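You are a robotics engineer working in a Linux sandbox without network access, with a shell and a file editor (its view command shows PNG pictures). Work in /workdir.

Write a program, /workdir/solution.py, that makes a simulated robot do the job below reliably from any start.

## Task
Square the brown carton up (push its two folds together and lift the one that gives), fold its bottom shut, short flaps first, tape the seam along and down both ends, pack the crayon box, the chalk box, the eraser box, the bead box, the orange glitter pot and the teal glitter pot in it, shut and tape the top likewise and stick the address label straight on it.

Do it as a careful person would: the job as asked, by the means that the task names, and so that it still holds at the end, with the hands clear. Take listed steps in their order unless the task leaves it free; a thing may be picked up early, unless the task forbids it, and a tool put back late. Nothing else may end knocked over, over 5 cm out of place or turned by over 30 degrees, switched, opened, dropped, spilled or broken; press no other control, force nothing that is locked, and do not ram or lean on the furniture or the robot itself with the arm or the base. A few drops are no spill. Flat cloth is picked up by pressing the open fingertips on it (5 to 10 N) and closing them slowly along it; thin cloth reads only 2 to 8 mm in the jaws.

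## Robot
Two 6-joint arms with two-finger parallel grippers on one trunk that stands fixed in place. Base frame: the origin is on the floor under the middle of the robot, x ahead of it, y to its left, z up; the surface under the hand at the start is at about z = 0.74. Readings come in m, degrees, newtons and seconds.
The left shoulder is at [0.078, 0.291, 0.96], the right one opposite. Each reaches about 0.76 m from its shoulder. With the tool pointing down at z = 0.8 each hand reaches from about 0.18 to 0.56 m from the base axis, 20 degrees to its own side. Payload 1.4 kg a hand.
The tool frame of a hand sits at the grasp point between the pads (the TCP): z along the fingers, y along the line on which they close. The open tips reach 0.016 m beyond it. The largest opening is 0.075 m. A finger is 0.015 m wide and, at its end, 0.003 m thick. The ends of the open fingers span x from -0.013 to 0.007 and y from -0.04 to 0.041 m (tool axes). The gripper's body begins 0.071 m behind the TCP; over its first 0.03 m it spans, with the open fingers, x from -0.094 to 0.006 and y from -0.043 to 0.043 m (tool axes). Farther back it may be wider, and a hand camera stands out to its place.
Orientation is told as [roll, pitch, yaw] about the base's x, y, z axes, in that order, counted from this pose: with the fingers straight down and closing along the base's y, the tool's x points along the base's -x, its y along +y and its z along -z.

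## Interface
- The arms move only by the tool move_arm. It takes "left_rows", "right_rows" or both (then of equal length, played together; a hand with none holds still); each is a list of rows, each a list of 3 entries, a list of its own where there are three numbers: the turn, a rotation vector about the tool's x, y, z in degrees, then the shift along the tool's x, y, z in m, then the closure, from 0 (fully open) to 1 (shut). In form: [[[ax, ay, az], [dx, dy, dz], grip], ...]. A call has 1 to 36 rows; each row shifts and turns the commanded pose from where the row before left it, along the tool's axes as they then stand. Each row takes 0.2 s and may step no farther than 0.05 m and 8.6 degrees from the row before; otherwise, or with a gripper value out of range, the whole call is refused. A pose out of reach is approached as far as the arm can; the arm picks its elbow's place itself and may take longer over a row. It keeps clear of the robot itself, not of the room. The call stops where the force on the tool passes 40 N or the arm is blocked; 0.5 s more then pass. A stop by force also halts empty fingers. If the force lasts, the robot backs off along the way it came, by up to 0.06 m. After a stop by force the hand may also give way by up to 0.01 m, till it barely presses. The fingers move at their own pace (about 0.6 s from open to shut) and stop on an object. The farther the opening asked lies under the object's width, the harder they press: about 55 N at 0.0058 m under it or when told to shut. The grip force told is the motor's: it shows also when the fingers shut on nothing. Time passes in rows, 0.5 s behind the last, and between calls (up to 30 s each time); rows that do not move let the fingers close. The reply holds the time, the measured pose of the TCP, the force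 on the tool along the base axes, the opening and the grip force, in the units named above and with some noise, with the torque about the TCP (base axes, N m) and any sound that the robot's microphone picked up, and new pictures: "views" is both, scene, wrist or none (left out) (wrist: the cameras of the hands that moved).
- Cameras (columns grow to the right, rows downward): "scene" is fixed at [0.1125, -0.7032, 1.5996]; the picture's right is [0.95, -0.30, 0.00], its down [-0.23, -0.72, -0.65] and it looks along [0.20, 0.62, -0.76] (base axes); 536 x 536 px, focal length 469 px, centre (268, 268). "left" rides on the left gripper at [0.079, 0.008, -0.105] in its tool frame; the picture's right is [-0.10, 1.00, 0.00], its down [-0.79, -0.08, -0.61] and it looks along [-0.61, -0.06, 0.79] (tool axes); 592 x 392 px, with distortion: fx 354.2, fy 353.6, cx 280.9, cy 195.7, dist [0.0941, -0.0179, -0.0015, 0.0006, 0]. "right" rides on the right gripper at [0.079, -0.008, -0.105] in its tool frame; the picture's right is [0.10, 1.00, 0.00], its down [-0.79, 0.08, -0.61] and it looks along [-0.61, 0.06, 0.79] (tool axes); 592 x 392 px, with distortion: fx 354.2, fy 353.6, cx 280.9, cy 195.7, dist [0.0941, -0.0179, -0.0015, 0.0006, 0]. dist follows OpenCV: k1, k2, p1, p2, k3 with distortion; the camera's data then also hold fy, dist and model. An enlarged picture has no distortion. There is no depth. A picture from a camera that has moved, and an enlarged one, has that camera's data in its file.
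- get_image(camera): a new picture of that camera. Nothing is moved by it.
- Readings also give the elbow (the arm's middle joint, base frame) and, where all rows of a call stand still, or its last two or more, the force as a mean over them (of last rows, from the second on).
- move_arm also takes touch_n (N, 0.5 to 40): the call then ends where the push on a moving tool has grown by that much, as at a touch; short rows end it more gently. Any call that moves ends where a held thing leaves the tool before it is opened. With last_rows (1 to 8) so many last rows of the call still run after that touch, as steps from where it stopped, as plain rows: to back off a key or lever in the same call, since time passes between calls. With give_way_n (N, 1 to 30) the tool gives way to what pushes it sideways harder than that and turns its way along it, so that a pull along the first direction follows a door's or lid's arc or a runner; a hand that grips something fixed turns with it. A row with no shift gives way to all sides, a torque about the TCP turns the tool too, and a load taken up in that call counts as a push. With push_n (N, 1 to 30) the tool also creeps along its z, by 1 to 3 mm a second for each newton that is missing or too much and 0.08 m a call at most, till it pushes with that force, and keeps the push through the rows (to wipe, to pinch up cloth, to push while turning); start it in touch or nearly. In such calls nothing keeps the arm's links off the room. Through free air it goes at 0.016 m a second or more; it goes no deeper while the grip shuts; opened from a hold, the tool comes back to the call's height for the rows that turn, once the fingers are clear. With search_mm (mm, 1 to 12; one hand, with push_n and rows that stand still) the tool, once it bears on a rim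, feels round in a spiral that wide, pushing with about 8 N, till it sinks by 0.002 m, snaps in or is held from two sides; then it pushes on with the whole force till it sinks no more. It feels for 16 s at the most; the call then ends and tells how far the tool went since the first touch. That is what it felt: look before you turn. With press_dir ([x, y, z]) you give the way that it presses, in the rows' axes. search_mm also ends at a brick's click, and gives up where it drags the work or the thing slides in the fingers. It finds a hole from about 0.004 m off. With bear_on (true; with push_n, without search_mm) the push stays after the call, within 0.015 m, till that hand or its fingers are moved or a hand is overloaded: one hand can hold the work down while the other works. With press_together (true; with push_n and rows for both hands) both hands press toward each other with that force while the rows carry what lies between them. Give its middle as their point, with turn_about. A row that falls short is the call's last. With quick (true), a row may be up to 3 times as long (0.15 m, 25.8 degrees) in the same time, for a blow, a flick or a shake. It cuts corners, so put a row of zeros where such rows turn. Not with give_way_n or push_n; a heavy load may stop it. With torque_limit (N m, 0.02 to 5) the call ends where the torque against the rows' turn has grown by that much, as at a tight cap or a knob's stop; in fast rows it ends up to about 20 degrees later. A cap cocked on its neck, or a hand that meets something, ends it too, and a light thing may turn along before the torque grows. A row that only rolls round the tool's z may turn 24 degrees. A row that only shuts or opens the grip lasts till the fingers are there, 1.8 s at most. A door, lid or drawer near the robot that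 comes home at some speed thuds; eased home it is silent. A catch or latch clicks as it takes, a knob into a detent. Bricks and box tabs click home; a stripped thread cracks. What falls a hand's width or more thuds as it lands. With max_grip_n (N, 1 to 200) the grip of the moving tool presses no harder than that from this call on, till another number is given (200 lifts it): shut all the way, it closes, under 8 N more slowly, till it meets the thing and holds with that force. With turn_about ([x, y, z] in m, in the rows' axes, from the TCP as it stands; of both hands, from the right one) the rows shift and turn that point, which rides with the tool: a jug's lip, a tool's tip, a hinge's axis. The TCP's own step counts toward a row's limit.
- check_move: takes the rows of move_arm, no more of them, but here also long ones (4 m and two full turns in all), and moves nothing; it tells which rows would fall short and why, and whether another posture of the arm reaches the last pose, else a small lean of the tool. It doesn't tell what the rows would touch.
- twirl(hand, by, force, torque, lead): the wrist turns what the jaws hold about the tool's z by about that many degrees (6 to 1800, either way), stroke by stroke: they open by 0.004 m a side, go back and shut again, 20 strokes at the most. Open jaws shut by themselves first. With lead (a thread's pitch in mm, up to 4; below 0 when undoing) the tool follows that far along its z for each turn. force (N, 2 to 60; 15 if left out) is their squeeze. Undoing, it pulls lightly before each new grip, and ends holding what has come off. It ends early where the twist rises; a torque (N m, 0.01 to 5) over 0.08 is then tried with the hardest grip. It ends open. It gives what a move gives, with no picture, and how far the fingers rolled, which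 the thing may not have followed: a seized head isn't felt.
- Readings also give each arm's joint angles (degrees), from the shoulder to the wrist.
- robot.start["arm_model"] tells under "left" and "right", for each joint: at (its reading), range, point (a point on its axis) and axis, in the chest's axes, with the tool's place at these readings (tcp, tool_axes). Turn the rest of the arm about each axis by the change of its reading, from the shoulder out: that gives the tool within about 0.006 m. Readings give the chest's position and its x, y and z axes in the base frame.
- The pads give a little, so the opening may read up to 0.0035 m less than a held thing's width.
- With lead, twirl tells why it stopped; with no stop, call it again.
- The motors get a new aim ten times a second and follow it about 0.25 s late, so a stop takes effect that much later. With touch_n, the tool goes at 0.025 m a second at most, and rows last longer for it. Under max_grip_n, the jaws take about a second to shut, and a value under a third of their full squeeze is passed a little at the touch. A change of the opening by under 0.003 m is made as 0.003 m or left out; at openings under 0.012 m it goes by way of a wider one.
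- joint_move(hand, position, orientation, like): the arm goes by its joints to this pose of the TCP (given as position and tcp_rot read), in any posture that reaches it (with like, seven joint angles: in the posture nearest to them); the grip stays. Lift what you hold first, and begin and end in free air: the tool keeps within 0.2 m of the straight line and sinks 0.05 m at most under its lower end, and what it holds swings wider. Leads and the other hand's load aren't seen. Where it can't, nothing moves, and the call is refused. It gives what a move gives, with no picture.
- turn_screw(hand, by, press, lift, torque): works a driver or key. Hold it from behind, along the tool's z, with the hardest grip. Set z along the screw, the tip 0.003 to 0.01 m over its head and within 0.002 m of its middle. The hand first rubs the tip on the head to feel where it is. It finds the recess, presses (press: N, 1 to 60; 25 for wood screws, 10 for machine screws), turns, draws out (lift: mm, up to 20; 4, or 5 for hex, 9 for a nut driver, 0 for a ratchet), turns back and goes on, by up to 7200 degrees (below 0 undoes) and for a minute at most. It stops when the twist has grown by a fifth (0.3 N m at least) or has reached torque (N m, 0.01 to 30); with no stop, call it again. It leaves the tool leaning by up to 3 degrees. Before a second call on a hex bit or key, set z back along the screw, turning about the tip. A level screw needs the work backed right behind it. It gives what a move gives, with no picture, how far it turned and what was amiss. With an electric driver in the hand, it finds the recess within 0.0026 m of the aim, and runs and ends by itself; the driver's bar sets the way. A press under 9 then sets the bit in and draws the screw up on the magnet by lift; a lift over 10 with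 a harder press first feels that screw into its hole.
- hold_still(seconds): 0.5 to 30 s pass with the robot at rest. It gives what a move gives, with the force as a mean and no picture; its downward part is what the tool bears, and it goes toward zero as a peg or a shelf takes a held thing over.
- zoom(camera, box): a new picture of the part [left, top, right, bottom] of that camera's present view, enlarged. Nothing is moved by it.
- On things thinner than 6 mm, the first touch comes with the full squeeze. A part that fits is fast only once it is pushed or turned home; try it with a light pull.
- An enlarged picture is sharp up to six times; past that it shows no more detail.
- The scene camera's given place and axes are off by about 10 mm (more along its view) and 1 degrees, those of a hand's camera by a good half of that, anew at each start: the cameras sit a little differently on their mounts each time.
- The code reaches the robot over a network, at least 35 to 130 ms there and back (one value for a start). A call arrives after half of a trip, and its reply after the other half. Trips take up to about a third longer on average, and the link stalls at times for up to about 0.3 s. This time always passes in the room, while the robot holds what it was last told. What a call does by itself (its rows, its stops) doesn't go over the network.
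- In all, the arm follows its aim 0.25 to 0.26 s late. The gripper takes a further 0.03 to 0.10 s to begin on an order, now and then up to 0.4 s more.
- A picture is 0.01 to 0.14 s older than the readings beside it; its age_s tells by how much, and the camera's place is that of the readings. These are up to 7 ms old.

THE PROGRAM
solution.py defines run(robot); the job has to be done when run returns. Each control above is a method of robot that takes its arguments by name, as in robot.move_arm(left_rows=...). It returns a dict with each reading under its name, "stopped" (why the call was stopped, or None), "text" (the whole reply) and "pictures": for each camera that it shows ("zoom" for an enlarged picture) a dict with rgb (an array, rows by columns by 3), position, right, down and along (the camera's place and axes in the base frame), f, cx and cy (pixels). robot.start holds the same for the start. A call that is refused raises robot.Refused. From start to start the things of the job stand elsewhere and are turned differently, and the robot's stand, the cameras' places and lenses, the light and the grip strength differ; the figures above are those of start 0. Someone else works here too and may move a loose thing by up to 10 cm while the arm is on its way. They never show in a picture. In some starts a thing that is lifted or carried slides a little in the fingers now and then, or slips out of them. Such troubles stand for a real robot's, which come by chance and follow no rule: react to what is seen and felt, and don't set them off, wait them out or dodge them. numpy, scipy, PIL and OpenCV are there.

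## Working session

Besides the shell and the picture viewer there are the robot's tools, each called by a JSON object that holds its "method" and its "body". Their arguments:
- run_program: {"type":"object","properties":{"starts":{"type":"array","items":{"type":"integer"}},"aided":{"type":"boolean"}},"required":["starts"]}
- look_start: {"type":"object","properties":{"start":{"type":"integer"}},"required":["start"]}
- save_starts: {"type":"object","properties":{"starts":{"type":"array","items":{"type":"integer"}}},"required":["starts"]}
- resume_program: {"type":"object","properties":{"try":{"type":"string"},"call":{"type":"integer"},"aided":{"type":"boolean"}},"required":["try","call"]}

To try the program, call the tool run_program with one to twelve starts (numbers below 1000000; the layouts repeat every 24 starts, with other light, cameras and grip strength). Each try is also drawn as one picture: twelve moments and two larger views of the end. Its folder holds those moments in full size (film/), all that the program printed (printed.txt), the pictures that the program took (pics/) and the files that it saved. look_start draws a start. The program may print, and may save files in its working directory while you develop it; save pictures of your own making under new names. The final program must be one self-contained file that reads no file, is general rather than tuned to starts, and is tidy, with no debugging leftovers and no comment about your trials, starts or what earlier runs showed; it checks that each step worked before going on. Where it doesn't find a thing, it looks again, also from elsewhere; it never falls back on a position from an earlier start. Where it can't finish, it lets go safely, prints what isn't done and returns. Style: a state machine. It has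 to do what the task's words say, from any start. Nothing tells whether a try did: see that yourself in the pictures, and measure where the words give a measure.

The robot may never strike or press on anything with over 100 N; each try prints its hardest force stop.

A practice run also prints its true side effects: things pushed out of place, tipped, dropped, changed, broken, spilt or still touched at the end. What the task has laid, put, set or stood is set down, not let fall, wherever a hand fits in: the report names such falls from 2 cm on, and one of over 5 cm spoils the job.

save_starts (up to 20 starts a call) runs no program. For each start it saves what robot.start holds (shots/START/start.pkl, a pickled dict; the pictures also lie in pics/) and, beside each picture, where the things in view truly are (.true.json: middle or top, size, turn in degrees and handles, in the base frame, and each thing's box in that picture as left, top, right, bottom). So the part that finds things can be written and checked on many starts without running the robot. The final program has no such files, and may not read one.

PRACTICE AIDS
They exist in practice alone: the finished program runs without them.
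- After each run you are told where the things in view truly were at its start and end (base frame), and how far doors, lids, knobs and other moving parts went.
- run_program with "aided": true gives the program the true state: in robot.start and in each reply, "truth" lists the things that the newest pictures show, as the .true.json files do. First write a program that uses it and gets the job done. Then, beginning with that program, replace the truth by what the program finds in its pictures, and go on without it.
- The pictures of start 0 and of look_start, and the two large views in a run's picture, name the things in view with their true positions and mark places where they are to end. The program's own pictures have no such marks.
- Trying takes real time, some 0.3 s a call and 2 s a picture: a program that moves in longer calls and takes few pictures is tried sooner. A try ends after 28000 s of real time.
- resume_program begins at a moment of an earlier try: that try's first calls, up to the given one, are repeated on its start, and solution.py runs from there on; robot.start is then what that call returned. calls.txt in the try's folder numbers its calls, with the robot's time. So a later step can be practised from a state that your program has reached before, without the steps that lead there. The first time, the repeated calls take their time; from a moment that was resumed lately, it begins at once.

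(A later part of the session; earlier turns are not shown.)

```bash
cd /workdir && cat dev/devlib.py dev/b.sh dev/l.sh; echo ------; cat dev/x45.py; echo ------; cat dev/x47.py; echo ------; cat dev/x48.py; echo ------; cat dev/x54.py; echo -----; cat dev/off.py
```

```text
# ======== development harness
import base64, pickle, time, traceback, zlib, inspect
np.set_printoptions(precision=3, suppress=True, linewidth=220)
LOG = open('log.txt', 'w')
def log(*a):
    print(*a, file=LOG, flush=True)
RESUME = None
class Spy:
    def __init__(self, robot, calls=0):
        self._r = robot; self.start = robot.start; self.Refused = robot.Refused; self.calls = calls; self.truth = {}; self.clock = robot.start.get('clock', 0); self.job = None; self.verbose = False; self.last = robot.start
        self.note(robot.start)
    def note(self, r):
        self.clock = r.get('clock', self.clock)
        for t in r.get('truth') or []:
            self.truth[t['name']] = dict(t, call=self.calls)
        if 'left_position' in r: self.last = r
    def __getattr__(self, name):
        f = getattr(self._r, name)
        def call(**k):
            r = f(**k); self.calls += 1; self.note(r)
            extra = [l for l in r['text'].split('\n') if name not in ('zoom', 'get_image') and not l.startswith(('left_', 'right_', 'chest', 'clock', 'left joints allow', 'right joints allow', 'truth', 'stops so far'))]
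            if r['stopped'] or extra: log('  #%d t%.0f %s !!' % (self.calls, self.clock, name), r['stopped'] or '', ' ; '.join(extra)[:300])
            return r
        return call
SPY = None
def arms(tag='', hands=HANDS):
    b = SPY.job.body
    log('#%d t%.0f %s' % (SPY.calls, SPY.clock, tag), ' | '.join('%s %s e%s r%s f%s w%.0f F%.0f L%s' % (h[0], ints(1000 * b.arms[h].tip), ints(1000 * (b.arms[h].tip - b.arms[h].aimed @ TIP)), ints(rotvec(b.arms[h].pose.R @ b.arms[h].aimed.R.T)), ints(b.arms[h].felt), 1000*b.arms[h].width, norm(SPY.last[h+'_wrist_force']), ints(10*b.arms[h].lead[1:4])) for h in hands))
def ints(v):
    return '(' + ','.join('%d' % round(x) for x in v) + ')'
def carton_truth(tag=''):
    s = ''; T = SPY.truth
    for n, t in sorted(T.items(), key=lambda kv: kv[0].split()[::-1]):
        if n.startswith('brown carton') and 'now' in t and t['call'] == SPY.calls:
            w = n.split()[2:]; s += ' %s%s:%.0f' % (dict(back='K', front='F', left='L', right='R')[w[0]], w[1][0], t['now'])
    b = T.get('brown carton inside', {}); c = T.get('brown carton', {})
    log('   #%d %s' % (SPY.calls, tag), s, 'in', ints(1000 * vec(*b['top'])), b.get('yaw'), ('F %s tilt %s' % (ints(1000 * vec(*c['centre'])), c.get('tilt')) if c.get('call') == SPY.calls else ''))
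def snap(tag='', at=None, size=.25, cam='scene'):
    c = SPY.job.body.look(cam, at, size) if at is not None else SPY.job.body.look(cam)
    carton_truth(tag); keep(c, tag); return c
def keep(c, tag=''):
    cv2.imwrite('s%04d_%s.jpg' % (SPY.calls, str(tag).replace(' ', '_')), np.clip(c.rgb, 0, 255).astype(np.uint8)[..., ::-1], [1, 92])
def plain(o):
    return o
def checkpoint(state):
    job = SPY.job; r = job.body.robot; job.body.robot = None
    def pack(o):
        if isinstance(o, tuple) and hasattr(o, '_fields'): return ('__nt__', type(o).__name__, [pack(v) for v in o])
        if isinstance(o, dict): return {k: pack(v) for k, v in o.items()}
        if isinstance(o, list): return [pack(v) for v in o]
        if isinstance(o, tuple): return ('__t__', [pack(v) for v in o])
        if hasattr(o, '__dict__') and type(o).__name__ in globals(): return ('__o__', type(o).__name__, pack(o.__dict__))
        return o
    scene_rgb = job.body.scene.rgb; job.body.scene.rgb = np.zeros(scene_rgb.shape, np.uint8)
    open('ck_%04d_%s.pkl' % (SPY.calls, state), 'wb').write(zlib.compress(pickle.dumps((SPY.calls, state, pack(job), SPY.truth))))
    job.body.robot = r
    log('== %s #%d t%.0f wall %.0f' % (state, SPY.calls, SPY.clock, time.time() - T0))
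def unpack_state(o):
    if isinstance(o, dict): return {k: unpack_state(v) for k, v in o.items()}
    if isinstance(o, list): return [unpack_state(v) for v in o]
    if isinstance(o, tuple):
        if o[0] == '__nt__': return globals()[o[1]](*unpack_state(o[2]))
        if o[0] == '__t__': return tuple(unpack_state(o[1]))
        x = object.__new__(globals()[o[1]]); x.__dict__.update(unpack_state(o[2])); return x
    return o
def begin(robot):
    global SPY, T0
    T0 = time.time()
    if RESUME:
        calls, state, packed, truth = pickle.loads(zlib.decompress(base64.b64decode(RESUME)))
        SPY = Spy(robot, calls); job = unpack_state(packed); job.body.robot = SPY; SPY.truth = {**truth, **SPY.truth}
        job.body.left, job.body.right = job.body.arms['left'], job.body.arms['right']
        for a in job.body.arms.values():
            for k, v in dict(bias=np.zeros(6), force=np.zeros(3), presses_at=TIP, weight=0., weight_at=TIP).items(): a.__dict__.setdefault(k, v)
        if 'things' not in job.body.__dict__: job.body.things = {'card': job.body.obstacles['card']}
        if 'left_position' in robot.start: job.body.read(robot.start)
    else:
        SPY = Spy(robot); job = Job(SPY); state = 'find_carton'
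    SPY.job = job
    return job, state
def drive(job, state, until=()):
    while state and state not in until:
        checkpoint(state)
        state = getattr(job, state)()
    return state
def run(robot):
    job, state = begin(robot)
    try:
        experiment(job, job.body, state)
    except Exception:
        log(traceback.format_exc()); print('failed:', traceback.format_exc()[-120:])
    log('end #%d t%.0f wall %.0f' % (SPY.calls, SPY.clock, time.time() - T0))
def now(part):
    return SPY.truth['brown carton ' + part]['now']
def fresh(name):
    t = SPY.truth.get(name); return t is not None and t['call'] == SPY.calls
def tube_truth(guess, theta=None):
    """Fit the tube's centre frame (x A->C, y to top flaps, z front->back) to the truth of the newest picture."""
    L, S = .2135, .1535
    T = {n[13:]: t for n, t in SPY.truth.items() if n.startswith('brown carton') and t['call'] == SPY.calls and 'centre' in t}
    ths = [t['now'] if n.split()[0] != 'back' else 180 - t['now'] for n, t in T.items() if n.endswith('wall')]
    th = ths[0] if ths else theta
    d = vec(cos(th), 0, sin(th)); n_ = vec(sin(th), 0, -cos(th))
    walls = {'front': (-S / 2 * d, Z, .0465), 'back': (S / 2 * d, -Z, .0465), 'left': (-L / 2 * X, n_, .0425), 'right': (L / 2 * X, -n_, .0425)}
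    a, b, flaps = [], [], {}
    for n, t in T.items():
        w = n.split() or ['front', 'wall']; c, inw, h = walls[w[0]]
        if w[1] != 'wall':
            s = 1 if w[1] == 'top' else -1; f = t['now']; flaps[w[0][0].upper().replace('B', 'K') + w[1][0]] = f
            c = c + s * Y * (h + .0375 * cos(f)) + inw * .0375 * sin(f)
        a.append(c); b.append(t['centre'])
    a, b = np.array(a), np.array(b)
    at = lambda x: Pose(guess.p + x[:3], from_rotvec(x[3:]) @ guess.R)
    fit = least_squares(lambda x: np.r_[(at(x) @ a - b).ravel(), 1e-6 * x[3:]], np.zeros(6))
    P = at(fit.x); log('    tube', ints(1000 * P.p), 'yaw %.0f axis %s th %.0f n%d res %.1f' % (P.yaw, ints(100 * P.R[:, 1]), th, len(a), 1000 * np.abs(fit.fun).max()))
    return P, th, flaps
def true_carton(guess, tag='', size=.25):
    """snapshot + Carton (z toward the bottom flaps) from the truth"""
    snap(tag, guess.pose.p + .03 * Z, size)
    T, th, f = tube_truth(guess.pose @ Pose(np.zeros(3), rot(X, -90)), guess.corner)
    up = tuple(f.get(k + 'b', a) for k, a in zip('LRFK', guess.upper)); lo = tuple(f.get(k + 't', a) for k, a in zip('LRFK', guess.lower))
    return Carton(T @ Pose(np.zeros(3), rot(X, 90)), th, up, lo)
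def upright(C): return C._replace(pose=level(*C.pose.p, C.pose.yaw))
def gun_true():
    t=SPY.truth['red tape gun']; log('   gun',t['call'],t['centre'],t['yaw'],t['tilt']); return t
def dbg(t): arms(t); true_carton(SPY.job.C,t)
def peek(body,h,tg,side,tag,half=110,dists=(.16,.2,.26)):
    """wrist zoom on tg from a camera that lies as far as can be toward `side`"""
    c=[body.viewpoint(h,tg,d,R,.3) for R in ATTITUDES for d in dists]; e=body.ease(h,stack(c),body.outlines)
    sc=np.array([unit((P@body.eye(h)).p-tg)@unit(side) for P in c])-5*(e<12)
    body.travel(h,c[sc.argmax()]); body.wait(.5); cam=body.look(h); u,v=cam.project(tg); u=np.clip(u,half,591-half); v=np.clip(v,half,391-half)
    z=Camera(body.robot.zoom(camera=h,box=[int(u-half),int(v-half),int(u+half),int(v+half)])['pictures']['zoom']); keep(z,tag); return z
#!/bin/bash
# usage: dev/b.sh experiment.py [checkpoint.pkl] ; builds solution.py with the dev harness
cd /workdir; cat src/*.py > tmp/lib.py; cat src/*.py dev/devlib.py "$1" > solution.py
if [ -n "$2" ]; then echo "RESUME = '$(base64 -w0 $2)'" >> solution.py; echo "resume: $2"; fi
python3 -m py_compile solution.py
#!/bin/bash
# show log of newest run and montage of its snapshots: dev/l.sh cols scale [glob...]
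cd /workdir; d=$(dev/last.sh); cd $d; echo $d; python3 /workdir/dev/short.py log.txt
c=${1:-3}; s=${2:-0.7}; shift; shift
if [ $# -gt 0 ]; then f=$(for g in "$@"; do ls s*$g*.jpg; done); else f=$(ls s*.jpg); fi
rm -f /workdir/tmp/m.png; [ -n "$f" ] && python3 /workdir/dev/mont.py /workdir/tmp/m.png $c $s $f
------
def experiment(job, body, state):
    global dbg
    def see(tag):
        arms(tag); C=job.C=body.things['carton']=upright(true_carton(job.C,tag)); return C
    def gun(p): snap('gun',p,.25); t=gun_true(); return level(*t['centre'][:2],TABLE,t['yaw'])
    sq=lambda C,**k: C._replace(corner=90.,**k)
    body.things['feeder']=block(level(.6,-.406,TABLE,0),(-.08,-.065,0),(.065,.065,.08))
    W=standing(.47,-.055,-38)
    if state=='put':
        body.things['carton']=job.C
        job.home=level(.51,-.237,TABLE,-7)
        job.rest=gun_rest(body,[W.hull,job.C.hull,body.things['feeder']],lambda p:p[:,0]>.31)
        take_gun(body,job.home,AHEAD); lay_gun(body,job.rest); body.park('right'); job.rest=gun(job.rest.p)
        true_up(body,see('start'),W); body.park('left'); see('leaned'); checkpoint('leaned'); state='leaned'
    if state=='leaned':
        crease_far_flap(body,job.C); see('creased'); checkpoint('creased'); state='creased'
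    if state=='creased':
        job.F=Folding(body,sq(job.C)); job.F.short_flaps(body); checkpoint('shorts'); state='shorts'
    if state=='shorts':
        job.F.left_flap(body); checkpoint('left'); state='left'
        if body.interrupted or now('back bottom flap')<80: return
    if state=='left':
        job.F.right_flap(body); C=see('shut'); checkpoint('shut'); state='shut'
        if C.upper[RIGHT]<80: return
    if state=='shut':
        take_gun(body,job.rest,REVERSED); checkpoint('held'); state='held'
    if state=='held':
        T=Taping(body,job.C); T.begin(); dbg('begun'); T.hold_down(job.C); dbg('hold'); T.finish(); dbg('cut')
        lay_gun(body,job.rest); body.move(left=[FREE,body.left.aimed.shifted(.04*Z)]); body.park('left','right'); see('taped')
        for h,x in (('left',-1),('right',1)):
            try:
                tg=job.C.pose@vec(x*.11,0,.02); c=[body.viewpoint(h,tg,d,R) for R in ATTITUDES[::3] for d in (.2,.28)]
                c=[P for P in c if x*((P@body.eye(h)).p-tg)@job.C.pose.R[:,0]>.09]; e=body.ease(h,stack(c),body.outlines); body.travel(h,c[e.argmax()]); keep(body.look(h),'end'+h); body.park(h)
            except Trouble as t: log(t)
        checkpoint('taped'); state='taped'
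    if state=='taped':
        job.C=sq(job.C,upper=SHUT,lower=OPEN); body.things['gun']=block(job.rest,(-.155,-.065,0),(.155,.065,.06))
        body.things['carton']=C0=job.C
        def dbg(t): arms(t); job.C=true_carton(job.C,t)
        turn_over(body,C0); dbg('free')
        C=job.C; job.C=body.things['carton']=standing(*C.pose.p[:2],C.pose.yaw+180,lower=SHUT); body.park('left','right'); snap('upright',C.pose.p); checkpoint('upright')
------
def good_true(name):
    t=SPY.truth[name]; return level(*t['centre'][:2],TABLE,t['yaw'])
def goods_in(C):
    for n in GOODS:
        t=SPY.truth[n]; p=C.pose.local(t['centre'])
        if norm(p)<.13: log('      ',n,t['call'],ints(1000*p),round(wrap(t['yaw']-C.pose.yaw,180)),t.get('tilt'))
def experiment(job, body, state):
    global dbg
    def box():
        t=SPY.truth['brown carton inside']; return standing(*t['top'][:2],t['yaw']+180,lower=SHUT)
    def dbg(t): arms(t,['left'])
    body.look('scene'); body.things['card']=block(BASE,(.75,-.4,.7),(1.2,.2,1.08))
    for n in GOODS:
        if state=='upright' or n in body.things: body.things[n]=solid(GOODS[n],good_true(n))
    free=[(x,y) for x in np.arange(.35,.52,.03) for y in np.arange(.15,.5,.03)]
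    for n in GOODS:
        if n not in body.things: continue
        place=good_true(n); job.C=body.things['carton']=box()
        g,r=best_grip(body,n,place,True)
        if r<6 or n=='teal glitter pot':
            g,r=best_grip(body,n,place,False); log(pick(body,n,place,g)); place=set_aside(body,n,free); snap('aside',place.p); place=good_true(n); log(place.p)
            g,r=best_grip(body,n,place,True)
        log(pick(body,n,place,g))
        log(put_in(body,job.C,n)); body.leave('left')
        body.travel('left',tip_at(vec(.42,.25,.95),pointing(0,20))); snap('done',job.C.pose.p,.18); goods_in(box()); checkpoint(n.split()[0])
------
def experiment(job, body, state):
    global dbg
    def see(tag):
        arms(tag); snap(tag,job.C.pose.p+.05*Z,.22); t=SPY.truth['brown carton inside']
        up=[now(n+' top flap') if fresh('brown carton '+n+' top flap') else a for n,a in zip(('right','left','front','back'),job.C.upper)]
        job.C=standing(*t['top'][:2],t['yaw']+180,upper=tuple(up),lower=SHUT); log('    box',ints(1000*job.C.pose.p),round(job.C.pose.yaw),ints(up),t['call']); return job.C
    dbg=see
    if state=='teal':
        body.park('left'); C=body.things['carton']=see('start'); lean_far_flap(body,C); C=body.things['carton']=see('leaned')
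        job.F=Folding(body,C); job.F.short_flaps(body); checkpoint('shorts'); state='shorts'
    if state=='shorts':
        job.F.left_flap(body); checkpoint('left'); state='left'
        if body.interrupted or job.C.upper[LEFT]<80: return
    if state=='left':
        job.F.right_flap(body); C=see('shut'); checkpoint('shut'); state='shut'
        if C.upper[RIGHT]<80: return
    if state=='shut':
        body.things.pop('gun',None); take_gun(body,job.rest,REVERSED); checkpoint('held'); state='held'
    if state=='held':
        T=Taping(body,job.C); T.begin(); dbg('begun'); T.hold_down(job.C); T.finish(); dbg('cut')
        lay_gun(body,job.rest); body.move(left=[FREE,body.left.aimed.shifted(.04*Z)]); body.park('left','right'); see('taped')
        checkpoint('taped'); state='taped'
------
def lab(tag,at,F,size=.14):
    snap(tag,at,size); t=SPY.truth['address label']; log('    label',t['call'],ints(1000*F.local(vec(*t['centre']))),'yaw %.1f'%wrap(t['yaw']+90-F.yaw,180),'tilt',t['tilt'],ints(1000*(vec(*t['foot_top_z'])-F.p[2])))
def experiment(job, body, state):
    C=job.C; body.things['carton']=C=C._replace(upper=SHUT); body.things['gun']=block(job.rest,(-.155,-.065,0),(.155,.065,.06))
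    body.things['card']=block(BASE,(.75,-.4,.7),(1.2,.2,1.08))
    L=level(.58,-.406,.815,1); body.things['feeder']=feeder_under(L)
    A=Labelling(body,L,C); A.choose((-50,1),180,20,20); log(body.right.room(*A.way)); A.take(); lab('taken',L.p,L); A.bring(); lab('laid',A.place.p,A.place)
    A.stick(); lab('stuck',A.place.p,A.place); A.smooth(); body.park('left','right'); lab('done',A.place.p,A.place)
    checkpoint('labelled')
    peek(body,'right',A.place.p,C.pose.R@vec(0,-1,.15),'side',130)
    body.things.pop('gun'); take_gun(body,job.rest,AHEAD); lay_gun(body,job.home.shifted(-.015*Y)); body.things['gun']=block(job.home,(-.155,-.065,0),(.155,.065,.06)); body.park('right'); snap('end'); gun_true()
-----
import sys,json,glob,pickle; sys.path.insert(0,'/workdir/tmp')
from lib import *
np.set_printoptions(precision=3, suppress=True, linewidth=200)
class FakeRobot:
    def __init__(s,n=12): s.start=pickle.load(open('/workdir/shots/%d/start.pkl'%n,'rb'))
def fake_body():
    b=Body(FakeRobot())
    for h,a in b.arms.items(): a.q=a.aim=a.angles(PARK[h])
    return b
def truth(n):
    T={}
    for f in sorted(glob.glob('/workdir/shots/%d/pics/*.true.json'%n)):
        j=json.load(open(f))
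        for t in (j['things'] if isinstance(j,dict) else j): T[t['name']]=t
    return T
def log(*a): print(*a)
def ints(v): return '(' + ','.join('%d' % round(x) for x in v) + ')'
import lib; lib.log=log
def why(b,h,poses,obstacles=(),width=None):
    out=[]
    for P in poses:
        q=b.arms[h].angles(P); m,r=b.arms[h].balls(q[None],width); s='j%s:%.0f'%(ints(q),room_in_joints(q))
        if len(obstacles):
            d=np.array([distance_to(o,m[0])-r for o in obstacles]); k=np.unravel_index(d.argmin(),d.shape); s+=' o%d b%d %.0f'%(k[0],k[1],1000*d.min())
        out.append(s)
    print('   ',' | '.join(out))
lib.ints=ints; lib.dbg=lib.arms=lambda *a,**k: None
EDGE={0:.18,1:.25,2:.20,3:.26,4:.33,5:.31,6:.30,7:.29,8:.27,9:.26,10:.27,11:.34,12:.24,13:.20,14:.30,15:.31,16:.22,17:.38,18:.31,19:.19,20:.30,21:.30,22:.2,23:.21}
def work_spot_of(n):
    x=float(np.clip(.47,EDGE[n]+.125,max(EDGE[n]+.30,.45))); return x,-.05-.5*max(x-.47,0),-38
def flat_truth(T):
    if 'brown carton' in T: t=T['brown carton']; return level(*t['centre'][:2],TABLE,t['yaw'])@level(.0732,0,0,0)
    t=T['brown carton back wall']; return level(*t['centre'][:2],TABLE,heading(t['axis'])+90)@level(-.0765,0,0,0)
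```

```bash
cd /workdir && cat dev/x60.py; echo ----; cat dev/data.py; echo ----; cat dev/mklay.py; echo ---; cat dev/short.py dev/last.sh; python3 - <<'E'
import pickle,sys
import numpy as np
np.set_printoptions(precision=2,suppress=True,linewidth=200)
L=pickle.load(open('tmp/layouts.pkl','rb'))
def yaw(R): return round(np.degrees(np.arctan2(R[1][0],R[0][0])))
for n,(pl,tb,fl) in sorted(L.items()):
    print(n,'edge %.2f'%np.min(tb[:,0]),'flat',None if fl is None else (np.array(fl[0][:2]),yaw(fl[1])),' '.join('%s(%.0f,%.0f,%d)'%(k[:3],100*v[0][0],100*v[0][1],yaw(v[1])) for k,v in pl.items()))
E
```

```text
def dump(cam,tag):
    c=cam.placed(cam.pose); d=dict(rgb=cv2.imencode('.jpg',np.clip(cam.rgb,0,255).astype(np.uint8),[1,97])[1],p=cam.pose.p,R=cam.pose.R,f=cam.f,c=cam.c,dist=cam.dist,call=SPY.calls,truth=SPY.truth,q={h:(a.q,a.errors,a.width) for h,a in SPY.job.body.arms.items()})
    pickle.dump(d,open('d%04d_%s.pkl'%(SPY.calls,tag),'wb'))
def experiment(job, body, state):
    body.move(left=0.0, right=0.0); body.park('left','right')
    for p in ((.8,-.05),(.5,-.25),(.5,-.45),(.45,.05),(.4,.35),(.65,.3)):
        dump(body.look('scene',vec(*p,.78),.3 if p[0]>.7 else .22),'z%d_%d'%(100*p[0],100*p[1]))
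    dump(body.look('scene'),'full')
    log(sorted(SPY.truth)); log(SPY.truth.get('leaflet'))
----
from off import *
import zlib
def load(f):
    raw=open(f,'rb').read()
    try: d=pickle.loads(raw)
    except Exception: d=pickle.loads(zlib.decompress(raw))
    c=object.__new__(Camera); c.rgb=cv2.imdecode(np.frombuffer(d['rgb'],np.uint8),1).astype(np.float32)
    c.pose=Pose(d['p'],d['R']); c.f=d['f']; c.c=d['c']; c.dist=d['dist']
    c.clear=np.ones(c.rgb.shape[:2],np.uint8)
    for h,(q,e,w) in d.get('q',{}).items():
        a=BODY.arms[h]; a.errors=e; m,r=a.balls(q[None],w); c.hide(m[0],r)
    return c,d
BODY=fake_body()
def save(name,ims,cols,scale=1.0):
    h=max(i.shape[0] for i in ims); w=max(i.shape[1] for i in ims); rows=(len(ims)+cols-1)//cols
    M=np.zeros((rows*h,cols*w,3),np.uint8)
    for k,i in enumerate(ims): M[k//cols*h:k//cols*h+i.shape[0],k%cols*w:k%cols*w+i.shape[1]]=np.clip(i,0,255)
    if scale!=1: M=cv2.resize(M,None,fx=scale,fy=scale,interpolation=cv2.INTER_AREA)
    cv2.imwrite('/workdir/tmp/'+name,M[...,::-1])
def aimed(c,p,r,n=160):
    R=axes(p-c.pose.p,x=c.pose.R[:,0]); u=(np.arange(n)-n/2+.5)/(n/2)*r/norm(p-c.pose.p)
    rays=np.stack([*np.meshgrid(u,u),np.ones((n,n))],-1); px=c.project(c.pose.p+rays@R.T)
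    return c.sample(px),c.shows(px).mean()
def scene_set(n,run='090'):
    """calibrated scene pictures of a dumped start, and its truth"""
    f='/workdir/tmp/set%d.pkl'%n
    L={g.split('/')[-1][6:-4]:load(g) for g in sorted(glob.glob('/workdir/runs/%s_start%d/d*.pkl'%(run,n)))}
    T=truth(n); T.update(L['full'][1]['truth']); flat=flat_truth(T)
    cams={k:c for k,(c,d) in L.items()}; c=cams['z45_5']; e=aligned_on_flat(c,flat) or aligned_on_flat(c,flat,70)
    err=lambda x: BASE.turned(from_rotvec(x[3:6]),c.pose.p).shifted(.01*x[:3])
    fl=lambda x: flat@level(0,0,0,.3*x[6])
    x=np.zeros(7) if e is None else least_squares(lambda x: np.r_[np.arcsinh(.5*edge_misfit(c.placed(err(x)@c.pose),e,fl(x)))/2.5,x],np.zeros(7)).x
    return {k:v.placed(err(x)@v.pose) for k,v in cams.items()},T,x
def true_place(T,name):
    key={'gun':'red tape gun','feeder':'address label','card':'leaflet'}.get(name,name)
    if key not in T: return None
    t=T[key]; P=level(*t['centre'][:2],TABLE,t['yaw']+(90 if name in('feeder','card') else 0))
    return P@level(-.0965,0,0,0) if name=='card' else P
def err(P,Q,period):
    if Q is None or P is None: return '?'
    d=1000*Q.local(P.p); return '%d,%d,%d'%(round(d[0]),round(d[1]),round(wrap(P.yaw-Q.yaw,period)) if period else 0)
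def draw(im,c,parts,col=(255,0,0)):
    for part in parts: cv2.polylines(im,[cv2.convexHull(np.rint(16*c.project(part)).astype(np.int32))],True,col,1,cv2.LINE_AA,4)
def mosaic(cams):
    f=cams['full']; m=f.placed(f.pose); m.f=2*f.f; m.c=2*f.c+.5; m.rgb=cv2.resize(f.rgb,None,fx=2,fy=2,interpolation=cv2.INTER_CUBIC).clip(0,255); m.clear=cv2.resize(f.clear,None,fx=2,fy=2)
    px=np.stack(np.meshgrid(np.arange(1072.),np.arange(1072.)),-1); pts=m.pose.p+m.rays(px)
    for k,c in cams.items():
        if k!='full': q=c.project(pts); ok=c.shows(q); m.rgb[ok]=c.sample(q)[ok]
    return m
def only_table(c,H):
    m=np.zeros(c.clear.shape,np.uint8); cv2.fillConvexPoly(m,np.rint(c.project(np.c_[H,np.full(len(H),TABLE)])).astype(np.int32),1); c=c.placed(c.pose); c.clear=c.clear&m; return c
----
from data import *
out={}
for n in range(24):
    T=truth(n)
    if n<12:
        cams,T,x=scene_set(n); c=mosaic(cams)
    else:
        b=Body(FakeRobot(n)); c=Camera(b.robot.start['pictures']['scene']); c.rgb=c.rgb*colour_gains(c.rgb).astype(np.float32)
        for a in b.arms.values(): m,r=a.balls(a.q[None]); c.hide(m[0],r)
    H=table_top(c); c=only_table(c,H); P={}; s=''
    for name,look in LOOKS.items():
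        Q=true_place(T,name) if name!='card' else None
        if Q is None:
            f=spot(c,look); Q=f.found if f.own>.15 and f.contrast>.7 else None
            if Q is None: s+=' MISSING '+name
        if Q is not None: P[name]=tuple(Q)
    try: flat=flat_truth(T)
    except KeyError: flat=spot_flat(c); s+=' flat spotted'
    out[n]=(P,H,tuple(flat))
    d=lambda k: '%s(%.2f,%.2f,%d)'%(k[0],*P[k][0][:2],Pose(*P[k]).yaw) if k in P else ''
    print(n,'e%.2f'%H[:,0].min(),'F(%.2f,%.2f,%d)'%(*flat.p[:2],flat.yaw),d('card'),d('gun'),d('feeder'),s)
pickle.dump(out,open('/workdir/tmp/layouts.pkl','wb'))
---
import sys,re
s=open(sys.argv[1]).read()
s=re.sub(r' in \([-0-9,]*\).*','',s); s=re.sub(r' (Kw|Rw|Lw|[KFLR]t):[-0-9]+','',s) if len(sys.argv)<3 else s
s=s.replace('\n    tube',' tube'); s=re.sub(r' axis \(-?[01],-?[01],-100\)','',s); s=re.sub(r' n\d+ res [\d.]+','',s)
print('\n'.join(l[:300] for l in s.split('\n')))
#!/bin/bash
ls -d /workdir/runs/* | sort -V | tail -${1:-1}
0 edge 0.16 flat (array([ 0.4 , -0.03]), 14) cra(27,20,-115) cha(28,44,-82) era(38,41,-60) bea(55,40,106) ora(45,28,-117) tea(44,19,-160) gun(34,-28,9) fee(41,-49,-13) car(61,-5,5)
1 edge 0.25 flat (array([ 0.51, -0.03]), -26) cra(40,37,-170) cha(74,25,-130) era(52,35,-71) bea(47,20,23) ora(36,24,-97) tea(31,36,37) gun(48,-25,-2) fee(48,-48,4) car(72,-8,-3)
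2 edge 0.15 flat (array([0.37, 0.15]), -61) cra(30,42,-59) cha(51,41,155) era(55,53,162) bea(39,41,-84) ora(45,52,104) tea(53,22,-93) gun(42,-15,0) fee(28,-35,9) car(68,6,2)
3 edge 0.30 flat (array([0.44, 0.12]), -70) cra(69,10,-153) cha(49,38,105) era(60,27,-89) bea(58,49,-28) ora(70,30,99) tea(65,37,71) gun(51,-17,13) fee(55,-38,25) car(78,-0,4)
4 edge 0.30 flat (array([ 0.44, -0.04]), -108) cra(53,48,-61) cha(67,34,-46) era(50,24,-136) bea(60,20,74) ora(41,22,-4) tea(52,33,72) gun(60,-27,-1) fee(37,-47,19) car(76,5,-4)
5 edge 0.30 flat (array([0.44, 0.08]), -110) cra(49,38,166) cha(50,57,168) era(64,46,22) bea(39,50,129) ora(61,33,131) tea(72,27,57) gun(53,-15,-1) fee(47,-36,16) car(80,10,6)
6 edge 0.20 flat (array([0.4 , 0.05]), -90) cra(32,31,-4) cha(52,45,-116) era(62,30,153) bea(43,46,103) ora(58,1,-41) tea(52,32,156) gun(41,-24,2) fee(38,-38,0) car(70,1,0)
7 edge 0.30 flat (array([0.52, 0.04]), -87) cra(58,32,96) cha(54,46,-57) era(66,22,-85) bea(45,31,95) ora(36,38,-142) tea(73,40,64) gun(48,-21,9) fee(46,-42,20) car(72,13,0)
8 edge 0.31 flat (array([0.5 , 0.05]), -102) cra(41,33,-93) cha(36,45,54) era(52,34,-59) bea(62,46,-94) ora(73,28,168) tea(45,43,-35) gun(63,-20,5) fee(52,-42,-10) car(79,12,3)
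9 edge 0.25 flat (array([0.44, 0.1 ]), -114) cra(31,28,-48) cha(36,39,163) era(48,35,-1) bea(45,45,99) ora(65,13,-167) tea(65,31,-139) gun(53,-19,5) fee(34,-39,-18) car(72,-4,-2)
10 edge 0.25 flat (array([ 0.44, -0.1 ]), -124) cra(58,32,55) cha(42,42,-169) era(31,5,178) bea(37,16,73) ora(58,17,123) tea(35,32,37) gun(47,-33,-3) fee(41,-51,12) car(76,-16,8)
11 edge 0.35 flat (array([ 0.5 , -0.05]), -91) cra(52,22,-169) cha(58,34,80) era(74,30,-5) bea(74,14,-77) ora(40,39,123) tea(65,19,140) gun(58,-30,13) fee(61,-52,29) car(84,-7,-6)
12 edge 0.24 flat (array([0.4 , 0.13]), -90) cra(59,19,38) cha(35,50,122) era(68,38,34) bea(46,55,-141) ora(45,36,73) tea(46,46,142) gun(46,-19,2) fee(42,-32,0) car(74,5,0)
13 edge 0.20 flat (array([0.33, 0.  ]), -94) cra(35,30,105) cha(31,42,-86) era(56,1,-62) bea(55,37,167) ora(50,13,25) tea(56,28,93) gun(41,-25,7) fee(40,-46,25) car(66,-2,5)
14 edge 0.29 flat (array([0.45, 0.04]), -97) cra(40,36,-139) cha(52,40,-133) era(65,28,-88) bea(67,49,157) ora(61,38,-89) tea(46,51,27) gun(51,-24,-4) fee(58,-41,1) car(76,-3,12)
15 edge 0.31 flat (array([0.51, 0.03]), -68) cra(43,29,148) cha(42,40,29) era(70,6,-58) bea(68,42,-85) ora(71,18,-163) tea(61,33,126) gun(53,-24,1) fee(47,-45,-20) car(79,-2,-2)
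16 edge 0.21 flat (array([ 0.34, -0.06]), -96) cra(51,32,95) cha(36,24,77) era(56,16,-72) ora(46,17,-20) tea(28,19,75) gun(46,-32,8) fee(31,-52,8) car(71,-9,-8)
17 edge 0.38 flat (array([0.49, 0.08]), -80) cra(63,48,-71) cha(48,43,157) era(73,28,-61) bea(50,55,47) ora(76,50,-142) tea(58,36,-72) gun(60,-21,2) fee(52,-38,25) car(85,17,-6)
18 edge 0.31 flat (array([0.54, 0.14]), -8) cra(47,34,-11) cha(47,46,-4) era(60,41,75) bea(56,53,-163) ora(70,48,-119) tea(34,50,-155) gun(65,-10,2) fee(45,-36,-32) car(84,11,-1)
19 edge 0.17 flat (array([ 0.28, -0.01]), -102) cra(57,18,-163) cha(30,45,83) era(23,36,-86) bea(56,30,-127) ora(32,21,-156) tea(42,19,-176) gun(46,-25,-74) fee(44,-43,-14) car(67,-10,-6)
20 edge 0.29 flat (array([0.44, 0.11]), -94) cra(66,13,-149) cha(45,50,168) era(71,48,12) bea(72,34,-44) ora(60,43,89) tea(43,37,-137) gun(48,-16,2) fee(55,-35,16) car(77,3,-3)
21 edge 0.31 flat (array([0.49, 0.01]), -69) cra(48,33,-127) cha(35,30,71) era(38,42,-1) bea(48,43,-170) ora(63,35,46) tea(66,44,-41) gun(63,-22,-10) fee(44,-42,-4) car(83,12,6)
22 edge 0.22 flat (array([ 0.39, -0.05]), -109) cra(46,22,38) cha(29,25,98) era(62,-1,-28) bea(42,42,-64) ora(59,15,126) tea(46,34,-162) gun(44,-32,15) fee(48,-51,-23) car(70,-16,10)
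23 edge 0.22 flat (array([0.36, 0.05]), -117) cra(34,31,-21) cha(31,46,-102) era(48,30,-12) bea(55,52,-74) ora(48,41,38) tea(68,42,-162) gun(47,-13,-89) fee(44,-36,9) car(72,2,0)
```

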